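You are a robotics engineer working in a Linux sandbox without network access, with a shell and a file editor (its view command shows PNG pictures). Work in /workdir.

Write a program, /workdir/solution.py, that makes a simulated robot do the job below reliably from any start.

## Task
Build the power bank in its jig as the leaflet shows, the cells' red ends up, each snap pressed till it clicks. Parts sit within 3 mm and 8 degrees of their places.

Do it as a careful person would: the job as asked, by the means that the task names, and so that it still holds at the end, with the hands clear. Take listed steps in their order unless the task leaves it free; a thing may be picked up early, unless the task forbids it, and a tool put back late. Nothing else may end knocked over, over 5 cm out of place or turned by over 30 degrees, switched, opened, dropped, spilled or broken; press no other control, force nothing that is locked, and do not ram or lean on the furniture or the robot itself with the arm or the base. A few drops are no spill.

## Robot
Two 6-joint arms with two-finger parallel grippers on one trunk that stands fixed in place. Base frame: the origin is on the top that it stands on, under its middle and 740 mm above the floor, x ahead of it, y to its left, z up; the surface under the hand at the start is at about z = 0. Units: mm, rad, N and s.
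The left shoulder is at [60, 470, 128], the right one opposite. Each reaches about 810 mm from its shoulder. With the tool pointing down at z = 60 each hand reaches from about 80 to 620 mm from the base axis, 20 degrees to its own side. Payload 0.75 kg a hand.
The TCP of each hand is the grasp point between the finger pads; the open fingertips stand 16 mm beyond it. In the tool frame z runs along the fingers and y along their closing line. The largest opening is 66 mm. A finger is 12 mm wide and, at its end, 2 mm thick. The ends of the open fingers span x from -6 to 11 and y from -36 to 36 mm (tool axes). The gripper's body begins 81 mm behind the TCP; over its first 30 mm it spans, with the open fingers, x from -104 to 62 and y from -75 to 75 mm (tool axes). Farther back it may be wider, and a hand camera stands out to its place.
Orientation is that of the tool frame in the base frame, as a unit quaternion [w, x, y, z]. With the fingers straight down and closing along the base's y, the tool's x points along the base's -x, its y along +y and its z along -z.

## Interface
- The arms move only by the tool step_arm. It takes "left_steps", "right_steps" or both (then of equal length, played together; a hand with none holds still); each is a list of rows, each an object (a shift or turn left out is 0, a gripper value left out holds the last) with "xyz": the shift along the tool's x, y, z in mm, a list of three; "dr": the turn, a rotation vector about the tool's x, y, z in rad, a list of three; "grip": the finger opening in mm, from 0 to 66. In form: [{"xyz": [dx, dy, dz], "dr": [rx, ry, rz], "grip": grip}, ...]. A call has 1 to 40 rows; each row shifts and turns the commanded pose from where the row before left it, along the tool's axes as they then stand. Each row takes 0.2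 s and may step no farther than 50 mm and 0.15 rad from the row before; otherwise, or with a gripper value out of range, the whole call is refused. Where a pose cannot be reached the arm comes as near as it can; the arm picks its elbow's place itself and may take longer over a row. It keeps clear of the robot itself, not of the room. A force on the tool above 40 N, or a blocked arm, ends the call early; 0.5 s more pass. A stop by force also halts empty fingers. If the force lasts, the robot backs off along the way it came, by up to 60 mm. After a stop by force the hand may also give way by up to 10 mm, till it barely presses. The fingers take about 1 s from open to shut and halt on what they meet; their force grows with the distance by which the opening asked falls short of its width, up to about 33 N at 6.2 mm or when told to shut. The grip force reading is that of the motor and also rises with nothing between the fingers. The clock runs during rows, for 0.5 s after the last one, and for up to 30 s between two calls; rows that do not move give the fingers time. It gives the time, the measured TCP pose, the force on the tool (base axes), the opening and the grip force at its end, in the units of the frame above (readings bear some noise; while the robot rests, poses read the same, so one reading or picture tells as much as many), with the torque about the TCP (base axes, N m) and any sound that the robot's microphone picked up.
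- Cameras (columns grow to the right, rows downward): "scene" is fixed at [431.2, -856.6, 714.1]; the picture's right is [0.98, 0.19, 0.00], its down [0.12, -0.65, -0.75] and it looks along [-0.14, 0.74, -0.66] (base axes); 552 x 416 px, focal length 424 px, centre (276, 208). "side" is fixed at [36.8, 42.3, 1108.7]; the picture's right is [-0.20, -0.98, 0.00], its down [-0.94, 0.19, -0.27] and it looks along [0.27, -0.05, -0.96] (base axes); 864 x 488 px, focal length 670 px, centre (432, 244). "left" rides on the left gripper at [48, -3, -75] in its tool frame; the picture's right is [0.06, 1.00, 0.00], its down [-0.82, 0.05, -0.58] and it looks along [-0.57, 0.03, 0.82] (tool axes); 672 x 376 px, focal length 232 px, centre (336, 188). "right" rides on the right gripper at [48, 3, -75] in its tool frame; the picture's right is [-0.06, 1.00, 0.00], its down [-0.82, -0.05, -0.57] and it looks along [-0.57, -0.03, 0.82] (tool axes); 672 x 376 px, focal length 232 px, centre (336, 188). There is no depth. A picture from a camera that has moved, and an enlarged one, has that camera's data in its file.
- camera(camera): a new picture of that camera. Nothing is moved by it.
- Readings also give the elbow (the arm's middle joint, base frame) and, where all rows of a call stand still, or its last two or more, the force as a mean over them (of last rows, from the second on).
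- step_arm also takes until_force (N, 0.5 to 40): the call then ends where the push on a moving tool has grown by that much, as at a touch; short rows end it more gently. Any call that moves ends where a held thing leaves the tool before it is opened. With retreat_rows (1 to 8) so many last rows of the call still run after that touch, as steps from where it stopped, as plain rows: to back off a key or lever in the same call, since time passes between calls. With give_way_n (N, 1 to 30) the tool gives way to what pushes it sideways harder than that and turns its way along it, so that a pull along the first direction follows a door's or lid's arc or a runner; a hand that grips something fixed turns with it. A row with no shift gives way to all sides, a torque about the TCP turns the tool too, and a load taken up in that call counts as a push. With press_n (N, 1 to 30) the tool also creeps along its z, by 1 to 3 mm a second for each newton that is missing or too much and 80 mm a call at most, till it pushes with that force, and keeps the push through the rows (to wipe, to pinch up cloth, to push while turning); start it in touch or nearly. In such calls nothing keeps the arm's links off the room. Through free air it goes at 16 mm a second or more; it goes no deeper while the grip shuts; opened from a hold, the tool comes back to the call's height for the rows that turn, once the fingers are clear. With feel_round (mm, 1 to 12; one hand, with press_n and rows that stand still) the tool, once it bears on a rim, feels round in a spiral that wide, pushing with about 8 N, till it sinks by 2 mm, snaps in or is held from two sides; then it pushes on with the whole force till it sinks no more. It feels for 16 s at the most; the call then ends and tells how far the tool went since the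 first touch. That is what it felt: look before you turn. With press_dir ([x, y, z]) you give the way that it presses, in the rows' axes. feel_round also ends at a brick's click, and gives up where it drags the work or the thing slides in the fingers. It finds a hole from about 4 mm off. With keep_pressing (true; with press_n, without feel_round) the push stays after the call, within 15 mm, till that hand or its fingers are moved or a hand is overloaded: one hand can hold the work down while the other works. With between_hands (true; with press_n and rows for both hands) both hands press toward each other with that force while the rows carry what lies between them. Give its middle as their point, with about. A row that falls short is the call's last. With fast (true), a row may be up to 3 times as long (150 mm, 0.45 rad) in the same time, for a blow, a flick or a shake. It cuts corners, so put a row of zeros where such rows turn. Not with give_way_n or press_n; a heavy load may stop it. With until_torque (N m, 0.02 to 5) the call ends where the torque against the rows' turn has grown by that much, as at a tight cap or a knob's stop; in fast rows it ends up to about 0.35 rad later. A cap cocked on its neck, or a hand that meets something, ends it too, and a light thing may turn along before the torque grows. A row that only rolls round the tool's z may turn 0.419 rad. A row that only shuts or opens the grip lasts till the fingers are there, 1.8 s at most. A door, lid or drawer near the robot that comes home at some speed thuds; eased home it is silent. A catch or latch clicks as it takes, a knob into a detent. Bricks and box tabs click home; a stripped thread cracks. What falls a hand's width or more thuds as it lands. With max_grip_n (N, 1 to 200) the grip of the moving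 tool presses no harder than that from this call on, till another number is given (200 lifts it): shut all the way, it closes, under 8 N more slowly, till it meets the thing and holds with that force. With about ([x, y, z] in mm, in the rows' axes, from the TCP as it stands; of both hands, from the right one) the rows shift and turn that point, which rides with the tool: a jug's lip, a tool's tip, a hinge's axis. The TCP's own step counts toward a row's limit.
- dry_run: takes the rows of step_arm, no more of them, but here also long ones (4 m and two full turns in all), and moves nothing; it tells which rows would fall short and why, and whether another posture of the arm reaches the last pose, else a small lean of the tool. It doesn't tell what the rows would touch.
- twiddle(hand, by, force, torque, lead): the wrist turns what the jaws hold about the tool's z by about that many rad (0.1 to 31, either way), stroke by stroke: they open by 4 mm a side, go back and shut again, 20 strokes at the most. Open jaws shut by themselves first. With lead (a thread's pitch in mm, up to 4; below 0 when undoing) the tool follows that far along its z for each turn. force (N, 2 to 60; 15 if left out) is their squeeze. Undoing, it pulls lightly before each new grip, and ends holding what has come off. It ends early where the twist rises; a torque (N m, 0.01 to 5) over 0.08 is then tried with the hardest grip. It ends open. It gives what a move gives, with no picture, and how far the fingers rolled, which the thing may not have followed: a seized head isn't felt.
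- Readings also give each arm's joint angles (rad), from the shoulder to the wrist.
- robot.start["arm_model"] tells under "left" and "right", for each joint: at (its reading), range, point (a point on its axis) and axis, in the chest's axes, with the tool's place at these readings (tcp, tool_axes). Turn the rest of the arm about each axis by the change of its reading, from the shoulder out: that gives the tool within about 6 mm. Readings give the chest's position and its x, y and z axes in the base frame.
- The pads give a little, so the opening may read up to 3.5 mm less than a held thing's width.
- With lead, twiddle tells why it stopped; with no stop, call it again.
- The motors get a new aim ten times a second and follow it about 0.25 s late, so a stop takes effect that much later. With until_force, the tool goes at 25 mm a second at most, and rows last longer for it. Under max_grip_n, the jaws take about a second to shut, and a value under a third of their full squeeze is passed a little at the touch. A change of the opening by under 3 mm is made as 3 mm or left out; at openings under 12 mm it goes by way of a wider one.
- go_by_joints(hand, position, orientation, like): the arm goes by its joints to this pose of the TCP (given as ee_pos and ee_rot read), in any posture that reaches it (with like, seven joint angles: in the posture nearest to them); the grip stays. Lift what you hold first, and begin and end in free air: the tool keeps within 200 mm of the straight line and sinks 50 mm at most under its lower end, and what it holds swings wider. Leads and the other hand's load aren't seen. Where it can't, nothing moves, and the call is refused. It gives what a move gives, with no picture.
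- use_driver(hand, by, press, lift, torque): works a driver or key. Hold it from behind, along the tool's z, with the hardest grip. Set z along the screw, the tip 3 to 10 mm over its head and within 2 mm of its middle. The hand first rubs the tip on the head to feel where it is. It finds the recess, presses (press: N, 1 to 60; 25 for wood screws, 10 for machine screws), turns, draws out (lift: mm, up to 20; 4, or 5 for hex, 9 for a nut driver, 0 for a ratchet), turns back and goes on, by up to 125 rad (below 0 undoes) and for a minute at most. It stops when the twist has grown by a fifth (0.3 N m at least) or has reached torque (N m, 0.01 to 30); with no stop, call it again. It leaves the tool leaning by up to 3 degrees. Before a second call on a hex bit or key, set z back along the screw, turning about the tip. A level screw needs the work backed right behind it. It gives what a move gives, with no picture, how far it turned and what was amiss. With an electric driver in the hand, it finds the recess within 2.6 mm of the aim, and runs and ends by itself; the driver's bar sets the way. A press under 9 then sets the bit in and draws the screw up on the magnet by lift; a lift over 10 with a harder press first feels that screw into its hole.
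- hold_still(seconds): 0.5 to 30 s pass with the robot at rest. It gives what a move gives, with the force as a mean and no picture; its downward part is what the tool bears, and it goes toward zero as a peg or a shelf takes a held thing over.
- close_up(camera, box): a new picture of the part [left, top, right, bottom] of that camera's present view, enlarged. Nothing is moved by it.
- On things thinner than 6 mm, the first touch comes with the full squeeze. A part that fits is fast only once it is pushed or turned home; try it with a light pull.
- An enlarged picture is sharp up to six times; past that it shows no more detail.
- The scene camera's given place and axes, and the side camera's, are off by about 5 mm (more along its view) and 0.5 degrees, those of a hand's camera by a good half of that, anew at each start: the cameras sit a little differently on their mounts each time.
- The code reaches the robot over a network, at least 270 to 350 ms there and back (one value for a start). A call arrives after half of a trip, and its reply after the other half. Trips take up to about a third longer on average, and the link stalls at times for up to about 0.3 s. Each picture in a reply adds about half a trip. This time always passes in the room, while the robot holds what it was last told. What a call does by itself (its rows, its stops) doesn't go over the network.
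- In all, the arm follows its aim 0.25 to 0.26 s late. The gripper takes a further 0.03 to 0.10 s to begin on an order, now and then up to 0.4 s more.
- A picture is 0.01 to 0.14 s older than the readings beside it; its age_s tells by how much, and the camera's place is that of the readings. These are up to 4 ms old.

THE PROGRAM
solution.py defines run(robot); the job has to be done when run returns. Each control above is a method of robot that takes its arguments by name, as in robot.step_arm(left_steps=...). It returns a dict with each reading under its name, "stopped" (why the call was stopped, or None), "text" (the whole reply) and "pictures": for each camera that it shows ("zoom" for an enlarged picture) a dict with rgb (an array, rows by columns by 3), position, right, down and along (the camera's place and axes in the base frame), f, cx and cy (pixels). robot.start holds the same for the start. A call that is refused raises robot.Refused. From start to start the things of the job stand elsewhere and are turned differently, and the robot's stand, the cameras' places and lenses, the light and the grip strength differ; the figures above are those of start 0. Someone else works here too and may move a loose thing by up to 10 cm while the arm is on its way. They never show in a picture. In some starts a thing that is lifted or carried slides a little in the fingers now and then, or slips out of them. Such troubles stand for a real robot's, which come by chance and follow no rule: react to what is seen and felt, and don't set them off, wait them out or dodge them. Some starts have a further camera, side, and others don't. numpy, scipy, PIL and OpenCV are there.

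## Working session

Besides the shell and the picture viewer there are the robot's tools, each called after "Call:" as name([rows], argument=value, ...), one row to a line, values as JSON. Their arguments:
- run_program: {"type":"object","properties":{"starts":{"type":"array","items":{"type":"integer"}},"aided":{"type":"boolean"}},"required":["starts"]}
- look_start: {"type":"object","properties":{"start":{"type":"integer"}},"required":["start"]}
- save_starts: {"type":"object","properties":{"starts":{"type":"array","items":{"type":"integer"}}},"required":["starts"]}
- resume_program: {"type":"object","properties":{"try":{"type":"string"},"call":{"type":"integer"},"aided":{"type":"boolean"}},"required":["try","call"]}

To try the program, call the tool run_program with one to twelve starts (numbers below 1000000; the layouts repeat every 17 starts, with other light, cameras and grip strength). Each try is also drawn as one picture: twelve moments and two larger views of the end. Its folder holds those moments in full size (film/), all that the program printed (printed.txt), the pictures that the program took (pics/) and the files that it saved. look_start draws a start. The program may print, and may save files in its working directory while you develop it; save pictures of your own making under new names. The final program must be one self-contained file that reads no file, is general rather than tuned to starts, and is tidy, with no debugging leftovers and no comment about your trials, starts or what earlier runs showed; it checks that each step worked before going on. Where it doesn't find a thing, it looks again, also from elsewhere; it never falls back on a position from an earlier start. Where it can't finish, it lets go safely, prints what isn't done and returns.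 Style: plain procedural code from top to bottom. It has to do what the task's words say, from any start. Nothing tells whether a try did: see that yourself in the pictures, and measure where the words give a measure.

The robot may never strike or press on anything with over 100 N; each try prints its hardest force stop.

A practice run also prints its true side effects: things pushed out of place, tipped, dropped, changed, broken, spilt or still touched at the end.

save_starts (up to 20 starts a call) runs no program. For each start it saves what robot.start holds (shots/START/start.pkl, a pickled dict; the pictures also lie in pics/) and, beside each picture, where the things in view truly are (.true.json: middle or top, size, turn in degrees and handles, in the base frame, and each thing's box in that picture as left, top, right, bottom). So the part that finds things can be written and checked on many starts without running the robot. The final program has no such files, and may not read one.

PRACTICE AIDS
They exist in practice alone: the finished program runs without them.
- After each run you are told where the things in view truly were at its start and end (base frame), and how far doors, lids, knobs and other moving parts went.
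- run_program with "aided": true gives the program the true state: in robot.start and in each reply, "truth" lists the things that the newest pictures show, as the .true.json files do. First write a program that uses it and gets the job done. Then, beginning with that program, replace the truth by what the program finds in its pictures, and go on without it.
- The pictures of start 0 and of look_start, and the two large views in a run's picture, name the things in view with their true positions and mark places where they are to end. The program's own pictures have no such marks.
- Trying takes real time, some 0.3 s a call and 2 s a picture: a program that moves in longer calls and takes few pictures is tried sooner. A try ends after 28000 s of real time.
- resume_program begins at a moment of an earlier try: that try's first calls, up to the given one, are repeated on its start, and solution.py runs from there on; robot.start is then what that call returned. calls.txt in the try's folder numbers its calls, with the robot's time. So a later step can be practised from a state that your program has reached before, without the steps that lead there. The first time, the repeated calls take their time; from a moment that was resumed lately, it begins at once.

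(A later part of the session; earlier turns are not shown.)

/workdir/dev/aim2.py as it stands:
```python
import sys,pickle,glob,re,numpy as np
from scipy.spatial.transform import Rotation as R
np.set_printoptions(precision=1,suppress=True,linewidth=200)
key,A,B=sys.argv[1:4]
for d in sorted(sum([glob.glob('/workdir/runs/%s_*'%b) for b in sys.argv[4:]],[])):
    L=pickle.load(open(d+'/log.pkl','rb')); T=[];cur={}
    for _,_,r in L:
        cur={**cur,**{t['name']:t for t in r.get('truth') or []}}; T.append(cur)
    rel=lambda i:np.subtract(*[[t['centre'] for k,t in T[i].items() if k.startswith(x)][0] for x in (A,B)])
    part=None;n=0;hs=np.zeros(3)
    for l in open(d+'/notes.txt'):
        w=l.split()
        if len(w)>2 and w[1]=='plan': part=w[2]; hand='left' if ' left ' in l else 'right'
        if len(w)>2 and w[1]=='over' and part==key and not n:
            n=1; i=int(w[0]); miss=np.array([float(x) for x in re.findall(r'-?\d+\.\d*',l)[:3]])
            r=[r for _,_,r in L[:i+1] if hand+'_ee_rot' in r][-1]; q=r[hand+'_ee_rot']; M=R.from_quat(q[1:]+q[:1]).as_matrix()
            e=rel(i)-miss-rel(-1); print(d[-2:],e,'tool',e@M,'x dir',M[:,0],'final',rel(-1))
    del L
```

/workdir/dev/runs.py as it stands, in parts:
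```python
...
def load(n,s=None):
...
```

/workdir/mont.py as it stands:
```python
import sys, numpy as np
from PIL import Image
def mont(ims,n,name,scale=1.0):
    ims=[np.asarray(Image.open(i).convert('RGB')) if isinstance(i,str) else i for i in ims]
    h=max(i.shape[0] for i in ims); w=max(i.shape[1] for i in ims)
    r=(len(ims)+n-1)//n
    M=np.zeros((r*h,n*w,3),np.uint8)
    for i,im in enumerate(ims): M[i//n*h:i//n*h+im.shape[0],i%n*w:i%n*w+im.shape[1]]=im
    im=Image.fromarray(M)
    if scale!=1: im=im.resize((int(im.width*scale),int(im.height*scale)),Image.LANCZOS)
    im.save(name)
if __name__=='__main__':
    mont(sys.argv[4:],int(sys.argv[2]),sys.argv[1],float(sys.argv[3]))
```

```bash
cd /workdir && cat src/40_arm.py
```

```text
# ---------------------------------------------------------------- the arms
# The joints are read with a fixed error each (offsets) and stop short of their command by their friction (lag).

JOINTS = [0, 1, 3, 4, 5, 6]
USUAL_LAG = {1: np.array([2, 6, 1, 1.5, 4, 2.5]) / 1000, -1: np.array([-2.8, 0, -13, -1.5, -3, -2]) / 1000}
SHOULDER_LAG_PER_MM = {1: -0.019e-3, -1: -0.092e-3}
SHAKE = np.array([8, 0, 0, 0, 14, 0]) / 1000
STIFFNESS = np.array([43, 265, 227, 10.4, 37, 10.4]) * 1000  # N mm for each rad between command and joint


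def read_pose(reply, name):
    w, x, y, z = reply[name + "_ee_rot"]
    return frame(reply[name + "_ee_pos"], Rotation.from_quat([x, y, z, w]).as_matrix())


def squared_up(columns):
    return Rotation.from_matrix(np.array(columns, float).T).as_matrix()


def camera_pose(picture):
    return frame(picture["position"], squared_up([picture["right"], picture["down"], picture["along"]]))


def make_arm(robot, name):
    model, picture = robot.start["arm_model"][name], robot.start["pictures"][name]
    chest = np.array(robot.start["chest position"])
    arm = Record(robot=robot, name=name, zero=np.array(model["at"])[JOINTS], limits=np.array(model["range"])[JOINTS],
                 axes=unit(np.array(model["axis"])[JOINTS]), points=np.array(model["point"])[JOINTS] + chest,
                 tool=frame(chest + model["tcp"], squared_up(model["tool_axes"])),
                 errors=np.zeros(11), offsets=np.zeros(6), flange=np.eye(4), lens=picture, gain=colour_gain(picture),
                 held=None, hold=None, in_hand=None, bite=0.0, origin=None, width=0.0, span=66.0, snaps=0, command=None, sides=np.zeros(6),
                 lag={side: lag.copy() for side, lag in USUAL_LAG.items()})
    arm.joints = arm.zero.copy()
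    arm.mount = inverse(read_pose(robot.start, name)) @ camera_pose(picture)
    take_readings(arm, robot.start)
    arm.rest = joints_for(arm, frame(arm.points[1] + (200, 0, 120), DOWN))
    return arm


def chain(arm, joints):
    """The tool's pose, and the axis and a point of each joint."""
    motion, axes, points = np.eye(4), np.empty((6, 3)), np.empty((6, 3))
    for k in range(6):
        axes[k], points[k] = motion[:3, :3] @ arm.axes[k], apply(motion, arm.points[k])
        rotation = turn(arm.axes[k] * (joints[k] - arm.zero[k]))
        motion = motion @ frame(arm.points[k] - rotation @ arm.points[k], rotation)
    return motion @ arm.tool, axes, points


def jacobian_of(pose, axes, points):
    return np.vstack([np.cross(axes, pose[:3, 3] - points).T, axes.T])


def solve_joints(arm, pose, near):
    """The joint angles for a pose, found from those nearby; None if there are none."""
    joints = np.array(near, float)
    for _ in range(30):
        now, axes, points = chain(arm, joints)
        step = np.linalg.solve(jacobian_of(now, axes, points) + 1e-9 * np.eye(6), difference(pose, now))
        joints += step * min(1, 0.5 / (abs(step).max() + 1e-12))
        if abs(step).max() < 1e-4:
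            return joints
    return None


def tool_at(arm, joints):
    """Where the tool truly is when the joints read like this."""
    return chain(arm, joints + arm.offsets)[0] @ arm.flange


def tool_of(arm):
    return tool_at(arm, arm.joints)


def joints_for(arm, pose, near=None):
    """The readings that put the tool truly at a pose; None if they lie at the edge of the arm's range or beyond."""
    pose = pose @ inverse(arm.flange)
    if near is None:
        wrist = apply(pose, -200 * Z) - arm.points[1]
        if norm(wrist) > 600:
            return None
        joints = solve_joints(arm, pose, [math.atan2(wrist[1], wrist[0]) * arm.axes[0, 2], 0.2, 1.3, 0, 1.5, 0])
        if joints is not None and math.cos(joints[3]) < 0:
            joints = solve_joints(arm, pose, joints * [1, 1, 1, 1, -1, 1] + np.array([0, 0, 0, math.pi, 0, math.pi]))
        if joints is not None:
            joints[3:] = (joints[3:] + math.pi) % (2 * math.pi) - math.pi
    else:
        joints = solve_joints(arm, pose, near + arm.offsets)
    if joints is None:
        return None
    joints -= arm.offsets
    inside = (joints > arm.limits[:, 0] + 0.06).all() and (joints < arm.limits[:, 1] - 0.06).all()
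    return joints if inside and joints[2] > 0.3 and abs(joints[4]) > 0.2 else None


def reach_for(arm, pose, near=None):
    joints = joints_for(arm, pose, near)
    if joints is None:
        raise Setback("the %s arm does not reach there" % arm.name)
    return joints


def take_readings(arm, reply):
    angles = np.array(reply[arm.name + "_joint angles"])[JOINTS]
    joints = solve_joints(arm, read_pose(reply, arm.name), angles)
    arm.joints = angles if joints is None else joints
    arm.opening = reply[arm.name + "_opening"]
    arm.reply = reply


def rows_between(start, goal):
    shift, rotation = goal[:3, 3] - start[:3, 3], turn_vector(start[:3, :3].T @ goal[:3, :3])
    count = max(1, math.ceil(norm(shift) / 48), math.ceil(norm(rotation) / 0.145))
    return [{"xyz": (shift @ start[:3, :3] @ turn(rotation * k / count) / count).tolist(), "dr": (rotation / count).tolist()}
            for k in range(count)]


def ask(arm, control, **arguments):
    """Calls a control of the robot, and counts the snaps that were heard to shut meanwhile, less those that popped open."""
    try:
        reply = getattr(arm.robot, control)(**arguments)
    except arm.robot.Refused as refusal:
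        arm.command = None
        raise Setback("the robot refused: %s" % refusal)
    heard = str(reply.get("heard"))
    arm.snaps += heard.count("snap") - heard.count("pop")
    return reply


def has_load(arm):
    return arm.held is not None and arm.opening > arm.width - 5


def play(arm, rows, may_stop=False):
    """Sends rows to the arm; False if the arm did not run them as told."""
    for first in range(0, len(rows), 40):
        reply = ask(arm, "step_arm", **{arm.name + "_steps": rows[first:first + 40]})
        take_readings(arm, reply)
        stopped = reply["stopped"] or "out of reach" in reply["text"]
        if stopped:
            arm.command = None
        if arm.held is not None and ("left the tool" in str(stopped) or not has_load(arm)):
            item, arm.held = arm.held, None
            item.pose = tool_of(arm) @ arm.in_hand
            raise Setback("the %s slipped out of the hand" % item.shape.name)
        if stopped and not may_stop:
            raise Setback("the %s arm was stopped: %s" % (arm.name, stopped))
        if stopped:
            return False
    return True


def regain_command(arm):
    """Gives the arm an absolute aim, so that later rows start from a known command."""
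    pose = chain(arm, arm.joints)[0]
    x, y, z, w = Rotation.from_matrix(pose[:3, :3]).as_quat()
    like = np.insert(arm.joints, 2, 0.0).tolist()
    take_readings(arm, ask(arm, "go_by_joints", hand=arm.name, position=pose[:3, 3].tolist(), orientation=[w, x, y, z], like=like))
    arm.command, arm.sides = pose, np.zeros(6)


def lag_of(arm, joints, sides):
    """How far the command lies from each joint while it moves to the given side."""
    lag = np.where(sides > 0, arm.lag[1], arm.lag[-1])
    lever = norm((chain(arm, joints)[0][:3, 3] - arm.points[1])[:2])
    lag[1] += SHOULDER_LAG_PER_MM[1 if sides[1] > 0 else -1] * lever
    return lag


def rows_for(arm, commands):
    rows = []
    for command in commands:
        goal = chain(arm, command)[0]
        rows += rows_between(arm.command, goal)
        arm.command = goal
    return rows


def follow(arm, path, free=True):
    """Runs through a list of joint readings, commanding each joint ahead of its aim by its lag."""
    commands, aims, sides = [command_of(arm)], arm.joints.copy(), np.zeros(6)
    for joints in path:
        moving = abs(joints - aims) > 7e-4
        sides = np.where(moving, np.sign(joints - aims), sides)
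        lag, slack = lag_of(arm, joints, sides), commands[-1] - aims
        if (abs(lag - slack) * moving).max() > 0.008 and norm(joints - aims) < 0.08:
            commands.append(np.where(moving, aims + 0.85 * lag + 0.15 * slack, commands[-1]))
        commands.append(np.where(moving, joints + lag, commands[-1]))
        travel, aims = joints - arm.joints, np.where(moving, joints, aims)
    arm.sides = np.where(sides == 0, arm.sides, sides)
    send(arm, commands[1:])
    for k in range(6):
        if free and 0.005 < travel[k] * sides[k] < 0.25:
            arm.lag[sides[k]][k] += 0.25 * np.clip(aims[k] - arm.joints[k], -0.01, 0.01)


def joint_path(arm, start, goal):
    """Joint readings along an even swing of all joints."""
    poses = [tool_at(arm, start + (goal - start) * share) for share in np.linspace(0, 1, 7)]
    steps = np.array([difference(b, a) for a, b in zip(poses, poses[1:])])
    count = math.floor(6 * max(norm(steps[:, :3], axis=1).max() / 40, norm(steps[:, 3:], axis=1).max() / 0.135))
    shares = np.cumsum([0.4] + [1] * count + [0.5, 0.2])
    return [start + (goal - start) * share / shares[-1] for share in shares]


def levers_of(arm, point):
    """How far a point of the tool moves for each rad of each joint."""
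    tool, axes, points = chain(arm, arm.joints + arm.offsets)
    return np.cross(axes, apply(tool, point) - points)


def change_for(levers, shift):
    """The turns of base, shoulder and wrist that shift a point with these levers."""
    used = levers * np.array([1, 1, 0, 0, 1, 0])[:, None]
    return used @ np.linalg.solve(used.T @ used + 25 ** 2 * np.eye(3), shift)


def miss_of(arm, tool, point):
    return apply(tool_of(arm), point) - apply(tool, point)


def command_of(arm):
    if arm.command is None or solve_joints(arm, arm.command, arm.joints) is None:
        regain_command(arm)
    return solve_joints(arm, arm.command, arm.joints)


def send(arm, commands):
    play(arm, rows_for(arm, commands) + [{}])


def move_to(arm, tool, stride=16, free=True):
    """Moves the tool in a straight line."""
    start, path = tool_of(arm), [arm.joints]
    change = difference(tool, start)
    count = max(1, math.ceil(norm(change[:3]) / stride), math.ceil(norm(change[3:]) / 0.12))
    for k in range(1, count + 1):
        path.append(reach_for(arm, nudge(start, change * k / count), path[-1]))
    follow(arm, path[1:], free)


def trim(arm, tool, point, sideways, upward):
    """Brings a point of the tool within so many mm of its aim, shaking the base and the wrist loose from their friction."""
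    play_of = (lag_of(arm, arm.joints, np.ones(6)) - lag_of(arm, arm.joints, -np.ones(6))) / 2
    command = command_of(arm) - arm.sides * play_of * [1, 0.8, 0.8, 1, 1, 1]
    for attempt in range(7):
        if norm(arm.reply[arm.name + "_force"]) > 19:
            return ease_off(arm)
        levers = levers_of(arm, point)
        change = change_for(levers, -miss_of(arm, tool, point))
        height = abs(change[1] * levers[1, 2])
        if norm(change[[0, 4]] @ levers[[0, 4]]) < sideways * (1 + attempt / 8) and height < upward * (1 + attempt / 8):
            break
        command = command + change * (0.8 if attempt else 1) * [1, height > upward, 1, 1, 1, 1]
        shakes = [command + SHAKE * share for share in (1, -0.8, 0.6, -0.45, 0.3, -0.15, 0)]
        if height > upward:
            for shake, lift in zip(shakes, (-play_of[1] - 0.014, -play_of[1] - 0.014, 0, 0.8 * play_of[1], 0.8 * play_of[1])):
                shake[1] += lift
        send(arm, shakes)
        arm.sides = np.zeros(6)


def sink(arm, point, depth):
    """Lowers a point of the tool by the shoulder alone, which keeps it on a known arc."""
    command, arm.sides[1] = command_of(arm), 1
    start = arm.joints[1] + lag_of(arm, arm.joints, np.ones(6))[1]
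    send(arm, [np.r_[command[0], start - share * depth / levers_of(arm, point)[1, 2], command[2:]]
               for share in np.linspace(0, 1, 2 + round(depth / 4))])


def over(arm, tool, point, height):
    """The pose from which the shoulder alone lowers the tool into the given one."""
    return tool_at(arm, reach_for(arm, tool, arm.joints) + np.eye(6)[1] * height / levers_of(arm, point)[1, 2])


def set_grip(arm, opening):
    play(arm, [{"grip": opening}, {}])


def slack_of(arm, bearing=False):
    """The command under which no joint pushes either way; when bearing, the shoulder is on the point of sinking."""
    down, up = lag_of(arm, arm.joints, np.ones(6)), lag_of(arm, arm.joints, -np.ones(6))
    return arm.joints + np.where((np.arange(6) == 1) & bearing, down, (down + up) / 2)


def ease_off(arm, bearing=False):
    command_of(arm)
    send(arm, [slack_of(arm, bearing)])
    arm.sides = np.eye(6)[1] * bearing


def press(arm, point, forces):
    """Bears straight down at a point of the tool with each force in turn, till something snaps or yields sideways."""
    command_of(arm)
    command, levers, start, snaps, sunk = slack_of(arm, True), levers_of(arm, point), tool_of(arm), arm.snaps, 0.0
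    for force in forces:
        aim = command + change_for(levers, Z * sunk) - force * levers[:, 2] / STIFFNESS
        went = play(arm, rows_for(arm, [aim] * 3), may_stop=True)
        drift = miss_of(arm, start, point)
        note("  press", force, drift, arm.reply[arm.name + "_force"], arm.reply.get("heard"), str(arm.reply["stopped"])[:20])
        sunk, aside = drift[2], norm(drift[:2])
        if arm.snaps > snaps or not went or aside > 4.5 or sunk < -7:
            break
        command = command - change_for(levers, drift * [1, 1, 0]) * max(aside - 0.5, 0) / max(aside, 0.5)
    ease_off(arm, bearing=True)
```

```bash
cd /workdir && python3 - <<'E'
import pickle
L=pickle.load(open('runs/026_start75/log.pkl','rb'))
for i in (576,577,578,579,580):
    n,kw,r=L[i]; print(i,n,str(kw)[:300]); print('   ',r.get('stopped'),r['text'][:700].replace('\n',' | '))
E
awk '$1>=579 && $1<=600' runs/026_start75/notes.txt | cut -c1-140; echo; awk '$1>=593 && $1<=625' runs/026_start76/notes.txt | cut -c1-140|head -20; grep -n "found" runs/026_start76/notes.txt | cut -c1-500
```

```text
576 step_arm {'right_steps': [{'xyz': [5.633703926723157, 2.877910850394646, 4.703739183549052], 'dr': [-0.006988377125067161, 0.017131713498862448, -0.002351582224040452]}, {'xyz': [8.536877046331375, 10.902167761701598, -5.860024542670922], 'dr': [-0.0019975219627953894, 0.0025712103824122715, -0.0426118467145
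    None t: 1016.8 | left_ee_pos: [256.9, 468.7, 249.2] | left_ee_rot: [-0.003, -0.002, 1.0, 0.001] | left_force: [0.6, 0.9, 0.6] | left_wrist_torque: [-0.01, -0.01, -0.02] | left_opening: 52.3 | left_gripper_force: 0.0 | left_joint angles: [0.009, -0.531, 0.0, 1.993, -0.002, 1.684, 0.01] | left_elbow: [-40.0, 471.2, 417.2] | right_ee_pos: [60.3, -296.8, 87.3] | right_ee_rot: [-0.015, 0.961, -0.277, 0.011] | right_force: [-0.4, 0.6, 3.3] | right_wrist_torque: [-0.17, 0.0, 0.01] | right_opening: 62.1 | right_gripper_force: 0.1 | right_joint angles: [1.606, -0.534, 0.0, 2.553, -0.037, 1.103, -0.958] | right_elbow: [64.1, -572.1, 416.2] | right joints allow a turn about the tool's z of: [4.014, -2.094] | chest position: [-0.3, -0.1, 128.0
577 step_arm {'right_steps': [{'grip': 66}, {}]}
    None t: 1018.1 | left_ee_pos: [256.9, 468.7, 249.2] | left_ee_rot: [-0.003, -0.002, 1.0, 0.001] | left_force: [-0.5, -0.4, -0.2] | left_mean force: [0.04, 0.01, 0.37] | left_wrist_torque: [0.02, 0.01, 0.0] | left_opening: 52.3 | left_gripper_force: 0.1 | left_joint angles: [0.009, -0.531, 0.0, 1.993, -0.002, 1.684, 0.01] | left_elbow: [-40.0, 471.2, 417.2] | right_ee_pos: [60.3, -297.0, 86.9] | right_ee_rot: [-0.015, 0.961, -0.275, 0.011] | right_force: [0.2, 0.7, 4.3] | right_mean force: [-0.18, 0.27, 3.74] | right_wrist_torque: [-0.24, 0.02, -0.03] | right_opening: 66.0 | right_gripper_force: 0.0 | right_joint angles: [1.606, -0.534, 0.0, 2.553, -0.037, 1.103, -0.965] | right_elbow: [63.9, -572.0, 416.9] | right joints allow a turn
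578 close_up {'camera': 'right', 'box': [142, 0, 510, 206]}
    None 1.83 times; it has an f, cx and cy of its own
579 step_arm {'right_steps': [{'xyz': [1.243160364910946, 0.708320959425004, 14.19195810129001], 'dr': [-0.0012840979398506176, -0.00401346810574492, -0.0020075470271785924]}, {'xyz': [0.8821830111634308, 0.5178772851446267, 15.087965448278672], 'dr': [-0.005085631222412852, 0.0003776174125182078, -0.00142997486
    None t: 1020.2 | left_ee_pos: [256.9, 468.7, 249.2] | left_ee_rot: [-0.003, -0.002, 1.0, 0.001] | left_force: [-0.3, -0.1, 0.1] | left_wrist_torque: [0.01, 0.0, 0.0] | left_opening: 52.3 | left_gripper_force: 0.0 | left_joint angles: [0.009, -0.531, 0.0, 1.993, -0.002, 1.684, 0.01] | left_elbow: [-40.0, 471.2, 417.2] | right_ee_pos: [61.2, -298.4, 52.7] | right_ee_rot: [-0.012, 0.962, -0.274, 0.011] | right_force: [-0.4, -0.3, 4.1] | right_wrist_torque: [-0.23, -0.04, 0.0] | right_opening: 66.0 | right_gripper_force: 0.0 | right_joint angles: [1.595, -0.454, 0.0, 2.634, -0.035, 0.946, -0.97] | right_elbow: [61.8, -548.0, 423.9] | right hand out of reach, approached as far as the arm can: row 3 (row 3: the arm would meet the robot
580 step_arm {'right_steps': [{'grip': 66}, {}]}
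    None t: 1021.4 | left_ee_pos: [256.9, 468.7, 249.2] | left_ee_rot: [-0.003, -0.002, 1.0, 0.001] | left_force: [-0.2, -1.1, 0.1] | left_mean force: [0.09, -0.11, 0.25] | left_wrist_torque: [-0.02, 0.01, -0.03] | left_opening: 52.3 | left_gripper_force: 0.1 | left_joint angles: [0.009, -0.531, 0.0, 1.993, -0.002, 1.684, 0.01] | left_elbow: [-40.0, 471.2, 417.2] | right_ee_pos: [61.3, -298.3, 52.3] | right_ee_rot: [-0.012, 0.961, -0.275, 0.011] | right_force: [-1.3, -1.2, 4.2] | right_mean force: [-0.94, -0.31, 4.18] | right_wrist_torque: [-0.21, -0.02, 0.01] | right_opening: 66.0 | right_gripper_force: 0.0 | right_joint angles: [1.595, -0.452, 0.0, 2.634, -0.035, 0.944, -0.97] | right_elbow: [62.0, -547.0, 423.9] | right joints allow a
579 SETBACK the right arm was stopped: True
588 candidate top cap 0.91 [  64.1 -301.3    5. ] 1 #149
592 closer top cap 0.93 [  63.8 -303.     7.2] 1 #150
592 plan top cap right 19.25 seat [1, 0] 0 68
595 sight top cap 0.93 1.00 [ 0.3  0.2 -0.2 -0.   0.  -0. ] #151
595 flips [233.3 131.3 131.3  12.8]
597 sight top cap 0.87 1.00 [ 0.3 -0.2  0.3 -0.   0.   0. ] #152
600 gripped 55.60 57 [-1.4 -0.6 -0.6] 32.20

593 === checkpoint step 15 call 593 t 1081.10 cpu 63
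593 SETBACK no way to move the top cap
599 candidate top cap 0.84 [ 385.6 -487.8    2.9] 1 #145
603 closer top cap 0.81 [ 384.2 -488.3    5.6] 0 #146
603 plan top cap right 18.23 seat [0, 0] 0 66
606 sight top cap 0.85 0.97 [ 0.4  0.5  1.5  0.3 -0.6 -0.1] #147
606 flips [216.1 124.6 124.6  18.1]
608 sight top cap 0.87 0.98 [ 0.   0.   0.  -0.4  0.2  0.1] #148
611 gripped 55.40 57 [-0.2  0.4  0.3] 32.60
613 held top cap 0.96 301.24 [-0.3 -0.1  0.2  0.  -0.2 -0.1] 7.95 #149
613 plan top cap right 16.56 seat [1] 0 66
615 held top cap 0.96 302.82 [-0.1 -0.   0.2  0.  -0.   0. ] 7.76 #150
621 base 0.92 140.54 [ 0.4  0.2  1.6  0.1  0.2 -0. ] [-1.  -0.1 -0.5  0.1 -0.1 -0. ] #151
624 held top cap 0.91 287.05 [ 0.1  0.1 -0.2 -0.2 -0.1 -0.1] 7.57 #152
625 base 0.92 140.83 [ 0.8  0.1  0.5 -0.1  0.2  0.1] [-1.  -0.1 -0.5  0.1 -0.1 -0.1] #153
4:67 found [('sleev', 0.83), ('upper', 0.78), ('conta', 0.63), ('cell', 0.87), ('cell', 0.86), ('cell', 0.85), ('cell', 0.84), ('cell', 0.81), ('cell', 0.8), ('cell', 0.78), ('cell', 0.76), ('lower', 0.85), ('top c', 0.7), ('charg', 0.77), ('charg', 0.84), ('torch', 0.71), ('red k', 0.59), ('leafl', 0.45), ('carto', 0.67), ('rack', 0.79), ('tray', 0.78)]
```

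```bash
cd /workdir && cat src/65_plan.py src/60_space.py
```

```text
# ---------------------------------------------------------------- grasps, and the ways in which parts rest

STANDOFF = 70  # how far back along the fingers the hand looks at a part before it takes it
HALF_TIP = 4.85
TILTS = np.arange(-5, 6) * 11.25 * DEG
HALF_TURN = turn(Z * math.pi)


def pinches(middle, size, depth, margin, offsets=(0,), axes=np.eye(3), faces=range(4), flips=(np.eye(3),), cost=0.0):
    """Grasps across the y of a box, from its top (face 0) and round it.

    The fingertips go so deep into the box, but stay a margin away from the faces that it may rest on.
    """
    holds = []
    for face in faces:
        across, tall = size[::-2] if face % 2 else size[::2]
        for x, tilt, flip in itertools.product([x for x in offsets if abs(x) < max(across / 2 - 10, 1)], TILTS, flips):
            rotation, side = turn(Y * tilt) @ DOWN @ flip, -np.sign(tilt)
            tip = np.array([x - 5 * math.sin(tilt), 0, max(tall / 2 - depth, margin - tall / 2) + HALF_TIP * abs(math.sin(tilt))])
            if abs(tilt) > 30 * DEG:
                tip[0] -= side * max(side * tip[0] + HALF_TIP * math.cos(tilt) + margin - across / 2, 0)
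            pose = frame(middle, axes @ turn(Y * face * math.pi / 2)) @ frame(tip - rotation @ TIP, rotation)
            holds.append(Record(pose=pose, width=size[1], cost=cost + abs(x) / 15, weak=False))
    return holds


def wall_pinch(side, top, tilt, flip, shift):
    """A pinch on a narrow wall of the sleeve at one of its open ends, shifted so that the inner finger clears the wide walls."""
    rotation = (np.eye(3) if top else turn(X * math.pi)) @ turn(X * tilt * DEG) @ turn(Z * math.pi / 2) @ DOWN @ flip
    tip = np.array([49.1 * side, 0, 84 if top else 0]) + 16 * rotation[:, 2] + Y * shift * np.sign(rotation[1, 2])
    return Record(pose=frame(tip - rotation @ TIP, rotation), width=1.8, cost=3.0, weak=True)


BOTH = (np.eye(3), HALF_TURN)
ACROSS_X, ACROSS_Z = turn(Z * math.pi / 2), turn(X * math.pi / 2)
GRASPS = {
    LOWER: pinches(Z * 13, (90, 47, 26), 13, 2, (0, -22, 22)) + pinches(Z * 13, (90, 26, 47), 20, 2, (0,), ACROSS_Z, flips=BOTH, cost=3),
    CELL: pinches(Z * 32.5, (18.1, 18.1, 65), 13, 2, (0, -18, 18)) + pinches(Z * 32.5, (18.1, 18.1, 65), 11.5, 6.6, (0, -18, 18), cost=2),
    UPPER: pinches(Z * 7.5, (90, 47, 15), 12.5, 2, (0, -22, 22)) + pinches(Z * 7.5, (90, 15, 47), 20, 2, (0,), ACROSS_Z, (0, 2), BOTH, 3),
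    PLATE: pinches(Z * 1.5, (88, 44, 3), 9, -2, faces=(0, 2)) + pinches(Z * 1.5, (88, 44, 3), 9, 0.2, faces=(0, 2), cost=3),
    CIRCUIT: pinches((-19, 0, 8.5), (13.8, 25, 12.6), 12, 2.3, faces=(0,), flips=BOTH),
    EMITTER: pinches(Z * 5.5, (12, 12, 11), 9, 2.8),
    DISPLAY: pinches(Z * 5.5, (24, 16, 11), 12, 2.8, flips=BOTH) + pinches(Z * 5.5, (16, 24, 11), 12, 2.8, (0,), ACROSS_X, flips=BOTH),
    SLEEVE: pinches(Z * 42, (100, 57, 84), 22, 2, (0, -20, 20))
            + [wall_pinch(side, top, tilt, BOTH[flip], shift) for side in SIDES for top in (True, False)
               for flip, tilt, shift in ((0, 34, -9.5), (0, 45, -5), (0, 56, 4.5), (1, 32, -3.5), (1, 38, 1), (1, 44, 6.5))],
    CAP: pinches(Z * 6.75, (100, 57, 13.5), 8.5, 2, (0, -22, 22), flips=BOTH),
    KNOB: pinches(Z * 3.5, (13, 13, 7), 9, 2.3),
}

UPRIGHT, UPSIDE_DOWN = [np.eye(3)], [turn(X * math.pi)]
ON_SIDE, ON_END = ([turn(axis * side * math.pi / 2) for side in (-1, 1)] for axis in (X, Y))
STEADY_RESTS = {LOWER: UPRIGHT + UPSIDE_DOWN + ON_SIDE[:1] + ON_END[:1], UPPER: UPRIGHT + ON_END[:1], PLATE: UPRIGHT,
                CIRCUIT: UPRIGHT, CAP: UPRIGHT, **{model: UPRIGHT + UPSIDE_DOWN + ON_SIDE[:1] for model in (CELL, EMITTER, KNOB)},
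                DISPLAY: UPRIGHT + UPSIDE_DOWN + ON_SIDE + ON_END, SLEEVE: UPRIGHT + UPSIDE_DOWN + ON_SIDE[:1] + ON_END[:1]}
FALLEN_RESTS = {**STEADY_RESTS, **{model: UPRIGHT + UPSIDE_DOWN for model in (PLATE, CIRCUIT, CAP)},
                **{model: UPRIGHT + ON_SIDE[:1] + ON_END[:1] for model in (LOWER, SLEEVE)},
                UPPER: UPRIGHT + UPSIDE_DOWN + ON_SIDE[:1] + ON_END[:1], KNOB: UPRIGHT + ON_SIDE[:1],
                CELL: ON_SIDE[:1] + UPRIGHT + UPSIDE_DOWN}


# ---------------------------------------------------------------- choosing arms, grasps and stops on the way

MOVE_COST = 12


def equivalents(model, pose):
    """The poses in which a part looks as it does in this one."""
    count = min(model.repeats, 24)
    if model.repeats == ROUND and abs(pose[2, 2]) < 0.99:
        pose = pose @ flat(0, 0, 0, math.atan2(pose[2, 1], pose[2, 0]))
    return [pose @ flat(0, 0, 0, 2 * math.pi * k / count) for k in range(count)]


def backed(tool, distance):
    return tool @ frame(-Z * distance)


def make_site(poses, things, rise=25, drops=(0,), gaps=(9, 4.5), least=1.2, item=None, exact=False):
    """A place where a part lies or is to lie; a hand may let go of it from any of the drops, opening by any of the gaps."""
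    near = [other for other in things if other is not item and norm(middle_of(other) - poses[0][:3, 3]) < 420 + other.shape.radius]
    return Record(item=item, poses=np.array(poses), things=near, rise=rise, drops=drops, gaps=gaps, least=least, exact=exact)


def strains(arm, holds, site):
    """A quick measure of how awkward each hold is in each pose (rows) of a site; infinite where it is out of the question."""
    tools = site.poses[:, None] @ np.array([hold.pose for hold in holds])
    along, tips = tools[..., :3, 2], tools[..., 2, 3] + tools[..., 2, :3] @ TIP
    tips -= HALF_TIP * abs(tools[..., 2, 0]) + abs(tools[..., 2, 1]) * [hold.width / 2 for hold in holds]
    wrist = tools[..., :3, 3] - 200 * along - arm.points[1]
    stretch = norm([wrist, wrist + Z * site.rise, wrist - along * STANDOFF], axis=-1).max(0)
    outward, lean = unit(wrist * [1, 1, 0]), np.arccos(np.clip(-along[..., 2], -1, 1))
    cost = ((np.maximum(stretch - 520, 0) / 35) ** 2 + (2 * np.cross(outward, along)[..., 2]) ** 2 + (lean / (31 * DEG)) ** 2
            + 0.5 * (1 + (tools[..., :3, 0] * outward).sum(-1)) + [4 * MOVE_COST * site.exact * hold.weak for hold in holds])
    hopeless = (stretch > 594) | (lean > 60 * DEG) | (norm(wrist[..., :2], axis=-1) < 110) | (tips + site.drops[-1] < -0.5)
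    return np.where(hopeless, np.inf, cost)


def crowding(room, drop, site):
    return 9 / (max(room, 0) + 1) - 6 * min(room, 0) + 2 * drop / (site.drops[-1] + 1)


def stance(arm, hold, pose, site):
    """How an arm holds a part in a pose at a site, with a cost; None if it can't come and go there."""
    lowest, rooms, ample = hand_points(pose @ hold.pose, hold.width + 2 * site.gaps[-1]), [], max(2.5, site.least + 1)
    while len(rooms) < len(site.drops) and max(rooms, default=0) < ample:
        rooms.append(clearance(lowest + Z * site.drops[len(rooms)], site.things, ample))
    room, drop = min(zip(rooms, site.drops), key=lambda choice: crowding(*choice, site))
    tool = raised(pose @ hold.pose, drop)
    joints = joints_for(arm, tool) if room > site.least and lowest[:, 2].min() + drop > -0.5 else None
    if joints is None:
        return None
    away = [joints_for(arm, goal, joints) for goal in (backed(tool, STANDOFF), raised(tool, site.rise - drop))]
    if any(stop is None for stop in away) or min(link_clearance(arm, stop, site.things) for stop in away + [joints]) < 5:
        return None
    best = None
    for gap in site.gaps:
        opening = min(hold.width + 2 * gap, 66)
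        points = [hand_points(backed(tool, distance), opening) for distance in (0, 12, 28, 48, STANDOFF)]
        body = points[0][-len(BODY_POINTS):]
        room = min(clearance(body, site.things, 16) - 4, body[:, 2].min() - 6, clearance(np.vstack(points), site.things, 12),
                   clearance(hand_points(raised(tool, site.rise / 2), hold.width), site.things, 12))
        cost = crowding(room, drop, site) + 4 / max(gap, 2) + 8 * max(abs(joints[5]) - 2.6, 0) + 8 * max(joints[4] - 1.9, 0)
        cost += 6 * max(abs(joints[3]) - 0.8, 0) + 10 * max(0.5 - joints[4], 0) ** 2
        if room > site.least and (best is None or cost < best.cost):
            best = Record(arm=arm, hold=hold, site=site, pose=pose, joints=joints, opening=opening, drop=drop, cost=cost)
    return best


def best_stance(arm, hold, site):
    """The cheapest stance over all poses that are alike at a site; None if there is none."""
    best, awkward = None, strains(arm, [hold], site)[:, 0]
    for k in np.argsort(awkward):
        if awkward[k] + 1 >= (best.cost if best else 80):
            break
        found = stance(arm, hold, site.poses[k], site)
        if found:
            found.cost += awkward[k]
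            best = found if best is None or found.cost < best.cost else best
    return best


def free_spots(scene, model, things):
    """Bare places on the table to set a part down: one that suits each arm, and one that suits both."""
    spots = np.array([(x, y, 5.0) for x in range(40, 561, 20) for y in range(-460, 461, 20)])
    room = np.array([cv2.pointPolygonTest(np.float32(scene.table), spot[:2].tolist(), True) - 20 for spot in spots])
    for item in things:
        outline = cv2.convexHull(np.float32(corners_of(item)[:, :2] if item.shape is not MAST else MAST.solids[0].points[:, :2]))
        room = np.minimum(room, [-cv2.pointPolygonTest(outline, spot[:2].tolist(), True) for spot in spots])
    ease = np.minimum(room - model.radius, 60) / 12 - 100 * (room < model.radius + 10)
    reaches = [norm((spots - arm.points[1])[:, :2], axis=1) for arm in scene.arms]
    scores = [ease - abs(reach - 380) / 40 for reach in reaches + [np.maximum(*reaches)]]
    return [spots[k] * [1, 1, 0] for k in sorted({score.argmax() for score in scores}) if ease[k] > 0]


def stopovers(scene, model, things):
    """Sites on the table at which a part can change hands or grasps."""
    sites = []
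    for spot, rotation in itertools.product(free_spots(scene, model, things), STEADY_RESTS[model]):
        repeats = model.repeats if abs(rotation[2, 2]) > 0.9 else 1
        for yaw in np.arange(0, 360 / repeats, 30) * DEG:
            poses = equivalents(model, flat(*spot, yaw) @ resting(model, rotation))
            sites.append(make_site(poses, things, rise=30, gaps=(9,), least=4))
    return sites


def best_route(options, sources, stops, target, shunned):
    """The first move on the cheapest way from any source to the target, as (cost, stance to take, stance to put).

    options are pairs of an arm and its holds. A source without an item is the hand itself, holding by the first hold.
    Costs are guessed at first, and worked out only for the stances on what seems to be the cheapest way.
    """
    sites, pairs = sources + stops + [target], [(arm, hold) for arm, holds in options for hold in holds]
    costs = np.array([np.concatenate([strains(arm, holds, site).min(0) for arm, holds in options]) + 2.5 for site in sites])
    extra = np.array([MOVE_COST + hold.cost + 4 * shunned.count(hold) for arm, hold in pairs])
    stances = {}
    if sources[0].item is None:
        costs[0], costs[0, 0], stances[0, 0] = np.inf, 0, None
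    for _ in range(2500):
        to_go, levels = np.r_[np.full(len(sites) - 1, np.inf), 0], []
        for _ in range(4 if stops else 1):
            landing = (costs + to_go[:, None])[len(sources):]
            through = costs + landing.min(0) + extra
            levels.append((through.argmin(1), landing.argmin(0) + len(sources)))
            to_go = np.r_[through.min(1)[:-1], 0]
        here, route = to_go[:len(sources)].argmin(), []
        total = to_go[here]
        if total == np.inf:
            break
        for pair_at, site_after in levels[::-1]:
            if here < len(sites) - 1:
                route += [(here, pair_at[here]), (site_after[pair_at[here]], pair_at[here])]
                here = route[-1][0]
        unknown = next((key for key in route if key not in stances), None)
        if unknown is None:
            return total, stances[route[0]], stances[route[1]]
        stances[unknown] = best_stance(*pairs[unknown[1]], sites[unknown[0]])
        costs[unknown] = stances[unknown].cost if stances[unknown] else np.inf
    return math.inf, None, None

# ---------------------------------------------------------------- keeping clear of things

def surface(points, spacing):
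    """Points spread over the surface of the convex hull of the given ones."""
    points, found = np.asarray(points, float), []
    for a, b, c in points[ConvexHull(points).simplices]:
        count = math.ceil(2 * max(norm(b - a), norm(c - a), norm(c - b)) / spacing)
        found += [a + (b - a) * i / count + (c - a) * j / count for i in range(count + 1) for j in range(count + 1 - i)]
    found = np.array(found)
    return np.vstack([points, found[np.unique(np.floor(found / spacing), axis=0, return_index=True)[1]]])


def box_surface(low, high, spacing):
    return surface([(x, y, z) for x in (low[0], high[0]) for y in (low[1], high[1]) for z in (low[2], high[2])], spacing)


FINGER_POINTS = np.vstack([surface(WEDGE, 3)[surface(WEDGE, 3)[:, 2] > -4], surface(WEDGE, 9), surface(KNUCKLE, 12), surface(SLIDE, 14)])
BODY_POINTS = np.vstack([box_surface((-32, -75, -104), (32, 75, -81), 16), box_surface((30, -24, -110), (70, 24, -62), 16),
                         box_surface((-112, -27, -170), (-45, 27, -92), 16), box_surface((-45, -45, -215), (45, 45, -104), 26)])
LINK_RADIUS = 48
TALLEST_LOOSE = 66


def clearance(points, things, most=30.0):
    """The least distance from the points to the things, if it is under the given one."""
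    low, high = points.min(0), points.max(0)
    for item in things:
        corners = corners_of(item)
        if (corners.min(0) - high).max() > most or (low - corners.max(0)).max() > most:
            continue
        local = apply(inverse(item.pose), points)
        local = local[np.maximum(item.shape.low - local, local - item.shape.high).max(1) < most]
        for piece in item.shape.solids if len(local) else []:
            if np.ptp(piece.points[:, 2]) > 0.2:
                most = min(most, (local @ piece.planes[:, :3].T + piece.planes[:, 3]).max(1).min())
    return most


def hand_points(tool, opening):
    finger = FINGER_POINTS + Y * opening / 2
    return apply(tool, np.vstack([finger, finger * [1, -1, 1], BODY_POINTS]))


def link_clearance(arm, joints, things):
    points = chain(arm, joints + arm.offsets)[2]
    forearm = np.linspace(points[2], points[4], 12)
    tall = [item for item in things if corners_of(item)[:, 2].max() > 100 and item.shape is not ARM_BASE]
    return min(clearance(forearm, tall, LINK_RADIUS + 30), forearm[:, 2].min() - TALLEST_LOOSE / 2) - LINK_RADIUS


def carried_points(arm, joints):
    """Points on the hand and on what it holds."""
    tool = tool_at(arm, joints)
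    points = hand_points(tool, arm.opening)
    return points if arm.held is None else np.vstack([points, apply(tool @ arm.in_hand, outline_points(arm.held.shape))])


def outline_points(model):
    return model.samples[::max(1, len(model.samples) // 150), :3]


def obstacles(scene, but=None):
    held = [arm.held for arm in scene.arms]
    return [item for item in scene.fixtures + scene.built + scene.loose if item is not but and item not in held]


def headroom(arm, joints, things):
    """How far the arm and its load are from the things, and from any loose thing that may have been moved."""
    points = carried_points(arm, joints)
    return min(clearance(points, things), points[:, 2].min() - TALLEST_LOOSE, link_clearance(arm, joints, things))


def ascent(arm, joints, things):
    """A way up into free air, straight as far as the arm's range lets it be."""
    path = [joints]
    while len(path) < 11 and headroom(arm, path[-1], things) < 24:
        higher = joints_for(arm, raised(tool_at(arm, path[-1]), 18), path[-1])
        path.append(path[-1] - np.eye(6)[1] * 0.035 if higher is None or higher[2] < 0.45 else higher)
    return path


def travel(scene, arm, goal):
    """Takes the arm to the given joint readings through free air."""
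    for other in scene.arms:
        if other is not arm and abs(other.joints - other.rest).max() > 0.2 and goal is not arm.rest:
            travel(scene, other, other.rest)
    things = obstacles(scene)
    up, down = ascent(arm, arm.joints, things), ascent(arm, goal, things)[::-1]
    ends = np.array([up[-1], down[0]])
    drawn_in = np.c_[ends[:, 0], np.tile([-0.2, 1.5, 0, 1.5], (2, 1)), ends[:, 5]]
    enough = min(18, headroom(arm, ends[0], things) - 2, headroom(arm, ends[1], things) - 2)
    routes = []
    for stops in ([], [ends.mean(0) - np.eye(6)[1] * 0.12], list(ends - np.eye(6)[1] * 0.15), list(drawn_in)):
        stops = [ends[0]] + stops + [ends[1]]
        path = [joints for a, b in zip(stops, stops[1:]) for joints in joint_path(arm, a, b)]
        routes.append((min(headroom(arm, joints, things) for joints in path), path))
        if routes[-1][0] >= enough:
            break
    room, path = max(routes, key=lambda route: route[0])
    if room < min(enough, 3):
        raise Setback("no clear way for the %s arm" % arm.name)
    follow(arm, up[1:] + path + down[1:])
```

```bash
cd /workdir && python3 - <<'E'
import pickle
L=pickle.load(open('runs/026_start64/log.pkl','rb'))
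cur={}
for _,_,r in L:
    cur={**cur,**{t['name']:t for t in r.get('truth') or []}}
for k,t in cur.items():
    if 'cell' in k and not k.endswith('1'): continue
    print(k,{a:b for a,b in t.items() if a not in('name','box','boxes')})
E
awk '/plan top cap/{f=1} f' runs/026_start64/notes.txt | cut -c1-130 | head -24; cat dev/runs.py | head -40
```

```text
contact plate {'centre': [264.0, -101.0, 80.0], 'size': [88.0, 44.0, 5.0], 'yaw': -90.0, 'tilt': 0, 'foot_top_z': [78.0, 83.0]}
charging circuit {'centre': [264.0, -101.0, 89.0], 'size': [60.0, 40.0, 15.0], 'yaw': -89.0, 'tilt': 0, 'foot_top_z': [81.0, 96.0]}
charge display {'centre': [271.0, -114.0, 89.0], 'size': [24.0, 16.0, 11.0], 'yaw': -90.0, 'tilt': 0, 'foot_top_z': [84.0, 95.0]}
torch emitter {'centre': [252.0, -120.0, 89.0], 'size': [12.0, 12.0, 11.0], 'yaw': -28.0, 'tilt': 0, 'foot_top_z': [84.0, 95.0]}
blue sleeve {'centre': [264.0, -100.0, 58.0], 'size': [100.0, 57.0, 84.0], 'yaw': -90.0, 'tilt': 0, 'foot_top_z': [16.0, 100.0]}
top cap {'centre': [264.0, -100.0, 102.0], 'size': [100.0, 57.0, 15.0], 'yaw': -90.0, 'tilt': 0, 'foot_top_z': [94.0, 110.0]}
567 plan top cap right 17.38 seat [1, 0] 0 73
570 sight top cap 0.73 0.79 [-0.7  0.   3.5 -0.4  0.6  0.1] #152
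570 flips [255.3 133.  133.   27.2]
573 sight top cap 0.89 0.98 [ 0.3 -0.1  0.   0.1 -0.1  0.1] #153
577 gripped 55.70 57 [ 0.4 -0.2 -0.2] 33.20
579 held top cap 0.95 279.90 [ 0.3 -0.   0.1  0.1 -0.1  0.7] 8.68 #154
579 plan top cap right 16.25 seat [0] 0 74
581 held top cap 0.97 284.87 [-0.  -0.   0.1  0.  -0.   0. ] 8.57 #155
587 base 0.86 105.07 [-0.4 -1.7  0.7  0.2 -0.1  0.3] [ 0.1 -0.6 -0.1 -0.   0.  -0.1] #156
590 held top cap 0.97 283.89 [-0. -0. -0. -0. -0.  0.] 8.50 #157
591 base 0.85 105.09 [ 0.1  0.2  0.4 -0.2  0.   0.3] [-0.1 -0.4 -0.4  0.1 -0.  -0.3] #158
591 over [-0.2  0.4  4.9] [5.5, 9.4, 1.7]
592 sunk [-0.3  0.2 -1.1] [0.8, 1.6, 8.0] None
593 sunk more [-0.1  0.1 -1.9] [-0.4, -0.3, 7.8] None
596 held top cap 0.98 286.40 [ 0.4 -0.  -0.1  0.   2.5  0.1] 8.51 #159
597 base 0.85 104.05 [ 0.3  0.3  0.4 -0.2 -0.1  0.3] [-0.1 -0.4 -0.4  0.1 -0.  -0.3] #160
599 over [-0.2  0.2  3.1] [1.0, 1.1, 0.0]
600 sunk [-0.2  0.1 -2.1] [-2.0, -3.7, 3.0] None
601 down [-0.2  0.9  1.2] [5.5, 11.2, 1.1]
602   press 3 [ 0.  -0.  -0.1] [0.6, -0.8, 3.3] None None
603   press 7 [ 0.1  0.1 -0.2] [-1.9, -3.3, 7.8] None None
604   press 11 [ 0.1  0.1 -0.3] [1.4, 2.2, 18.8] None None
605   press 15 [ 0.   0.1 -0.4] [2.1, 4.7, 24.2] None None
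606 pressed [-0.2  1.2  1. ] 0
import pickle,glob,json,os,numpy as np,sys
from PIL import Image
sys.path.insert(0,'/workdir')
from mont import mont
FILES={}
def load(n,s=None):
    d=glob.glob(f'/workdir/runs/{n:03d}_*' if s is None else f'/workdir/runs/{n:03d}_start{s}')[0]
    L=pickle.load(open(d+'/log.pkl','rb'))
    fs=sorted(glob.glob(d+'/pics/*.png'),key=lambda f:int(os.path.basename(f).split('_')[0]))
    fs=[f for f in fs if int(os.path.basename(f).split('_')[0])>0]
    idx=[i for i,(n,k,r) in enumerate(L) if i>0 and r['pictures']]
    if len(fs)!=len(idx): print('picture count differs',len(fs),len(idx))
    FILES[d]=dict(zip(idx[::-1],fs[::-1]))
    return d,L
def picf(f):
    p=json.load(open(f[:-4]+'.json')); p={k:(np.array(v) if isinstance(v,list) else v) for k,v in p.items()}
    p['rgb']=np.asarray(Image.open(f).convert('RGB')); return p
def pic(d,i): return picf(FILES[d][i])
```

```bash
cd /workdir && python3 mont.py view/a.png 2 1 runs/026_start64/v/156.jpg runs/026_start64/v/158.jpg runs/026_start64/v/157.jpg runs/026_start64/v/159.jpg; python3 dev/aim2.py top "top cap" blue 025 026; sed -n 580,592p runs/026_start64/calls.txt | cut -c1-100; ls runs/026_start64/pics | tail -30 | head -30 | tr '\n' ' '
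```

```text
51 [-1.1 -0.6  5. ] tool [-0.4  1.4 -4.9] x dir [-0.1 -1.  -0.2] final [ 0.  0. 44.]
52 [1.1 0.  6.9] tool [ 0.1 -1.3 -6.9] x dir [ 0. -1.  0.] final [ 0.  0. 44.]
54 [0.  0.7 5.6] tool [-0.8  0.2 -5.6] x dir [ 0. -1. -0.] final [ 0.  0. 44.]
56 [-0.3 -0.9  5.7] tool [-0.6 -0.1 -5.7] x dir [-0.  1.  0.] final [ 0.  0. 44.]
57 [ 0.5 -2.1  5.6] tool [ 0.9 -0.4 -5.9] x dir [ 0.  -1.  -0.2] final [ 0.  0. 44.]
58 [ 0.8 -0.4  5.3] tool [ 0.3 -0.9 -5.3] x dir [ 0. -1. -0.] final [ 0.  0. 44.]
59 [0.6 1.1 5.9] tool [-1.3 -0.5 -5.9] x dir [ 0. -1. -0.] final [ 0.  0. 44.]
60 [0.3 0.2 5.7] tool [-1.4 -0.2 -5.5] x dir [-0.  -1.  -0.2] final [ 0. -1. 44.]
61 [0.8 0.1 5.5] tool [-1.4 -1.  -5.3] x dir [ 0.  -1.  -0.2] final [ 0.  0. 44.]
63 [ 0.2 -0.3  5.3] tool [ 0.5  0.3 -5.3] x dir [-0.1  1.   0.2] final [ 0.  0. 44.]
62 [-0.3  1.   5.3] tool [-2.   0.1 -5. ] x dir [ 0.1 -1.  -0.2] final [ 0.  0. 44.]
64 [-0.8 -2.4  5.1] tool [ 2.5  0.7 -5.1] x dir [ 0.1 -1.   0. ] final [ 0.  0. 44.]
65 [ 1.3 -0.9  7.1] tool [-3.6  1.2 -6.2] x dir [-0.   0.9 -0.4] final [ 0.  0. 44.]
66 [ 0.  -0.4  5.5] tool [-1.6  0.3 -5.3] x dir [ 0.1  1.  -0.2] final [ 0.  0. 44.]
70 [ 0.  -0.4  5.5] tool [-1.  -0.2 -5.4] x dir [ 0.  -1.  -0.2] final [ 0.  0. 44.]
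72 [0.3 0.2 5.8] tool [-2.4 -0.2 -5.3] x dir [ 0.  -0.9 -0.4] final [ 0.  0. 44.]
73 [0.  2.4 6.1] tool [ 2.6  0.4 -6. ] x dir [-0.  1.  0.] final [ 0.  0. 44.]
74 [ 0.2 -0.3  6.2] tool [-1.  -0.1 -6.1] x dir [-0.  -1.  -0.2] final [ 0.  0. 44.]
75 [0.7 0.  6. ] tool [-0.  -0.8 -6. ] x dir [ 0. -1. -0.] final [ 0.  0. 44.]
76 [1.2 0.9 5. ] tool [-1.  -1.1 -5. ] x dir [ 0. -1. -0.] final [-1.  0. 44.]
77 [ 0.2 -0.7  5.6] tool [-0.5 -0.2 -5.6] x dir [-0.  -1.  -0.2] final [ 0.  0. 44.]
78 [ 0.5 -1.3  6.7] tool [-0.3 -0.5 -6.8] x dir [ 0.  -1.  -0.2] final [ 0.  0. 44.]
580 1027.6 s step_arm
581 1028.0 s close_up
582 1030.0 s step_arm
583 1030.3 s close_up
584 1033.0 s step_arm
585 1033.3 s close_up
586 1035.3 s step_arm
587 1035.7 s close_up
588 1038.1 s step_arm
589 1039.8 s step_arm
590 1040.2 s close_up
591 1040.8 s close_up
592 1043.6 s step_arm
667_zoom.json 667_zoom.png 677_zoom.json 677_zoom.png 678_zoom.json 678_zoom.png 682_zoom.json 682_zoom.png 684_zoom.json 684_zoom.png 689_zoom.json 689_zoom.png 691_zoom.json 691_zoom.png 694_zoom.json 694_zoom.png 697_zoom.json 697_zoom.png 698_zoom.json 698_zoom.png 703_zoom.json 703_zoom.png 704_zoom.json 704_zoom.png 707_zoom.json 707_zoom.png 719_zoom.json 719_zoom.png 720_zoom.json 720_zoom.png 
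```

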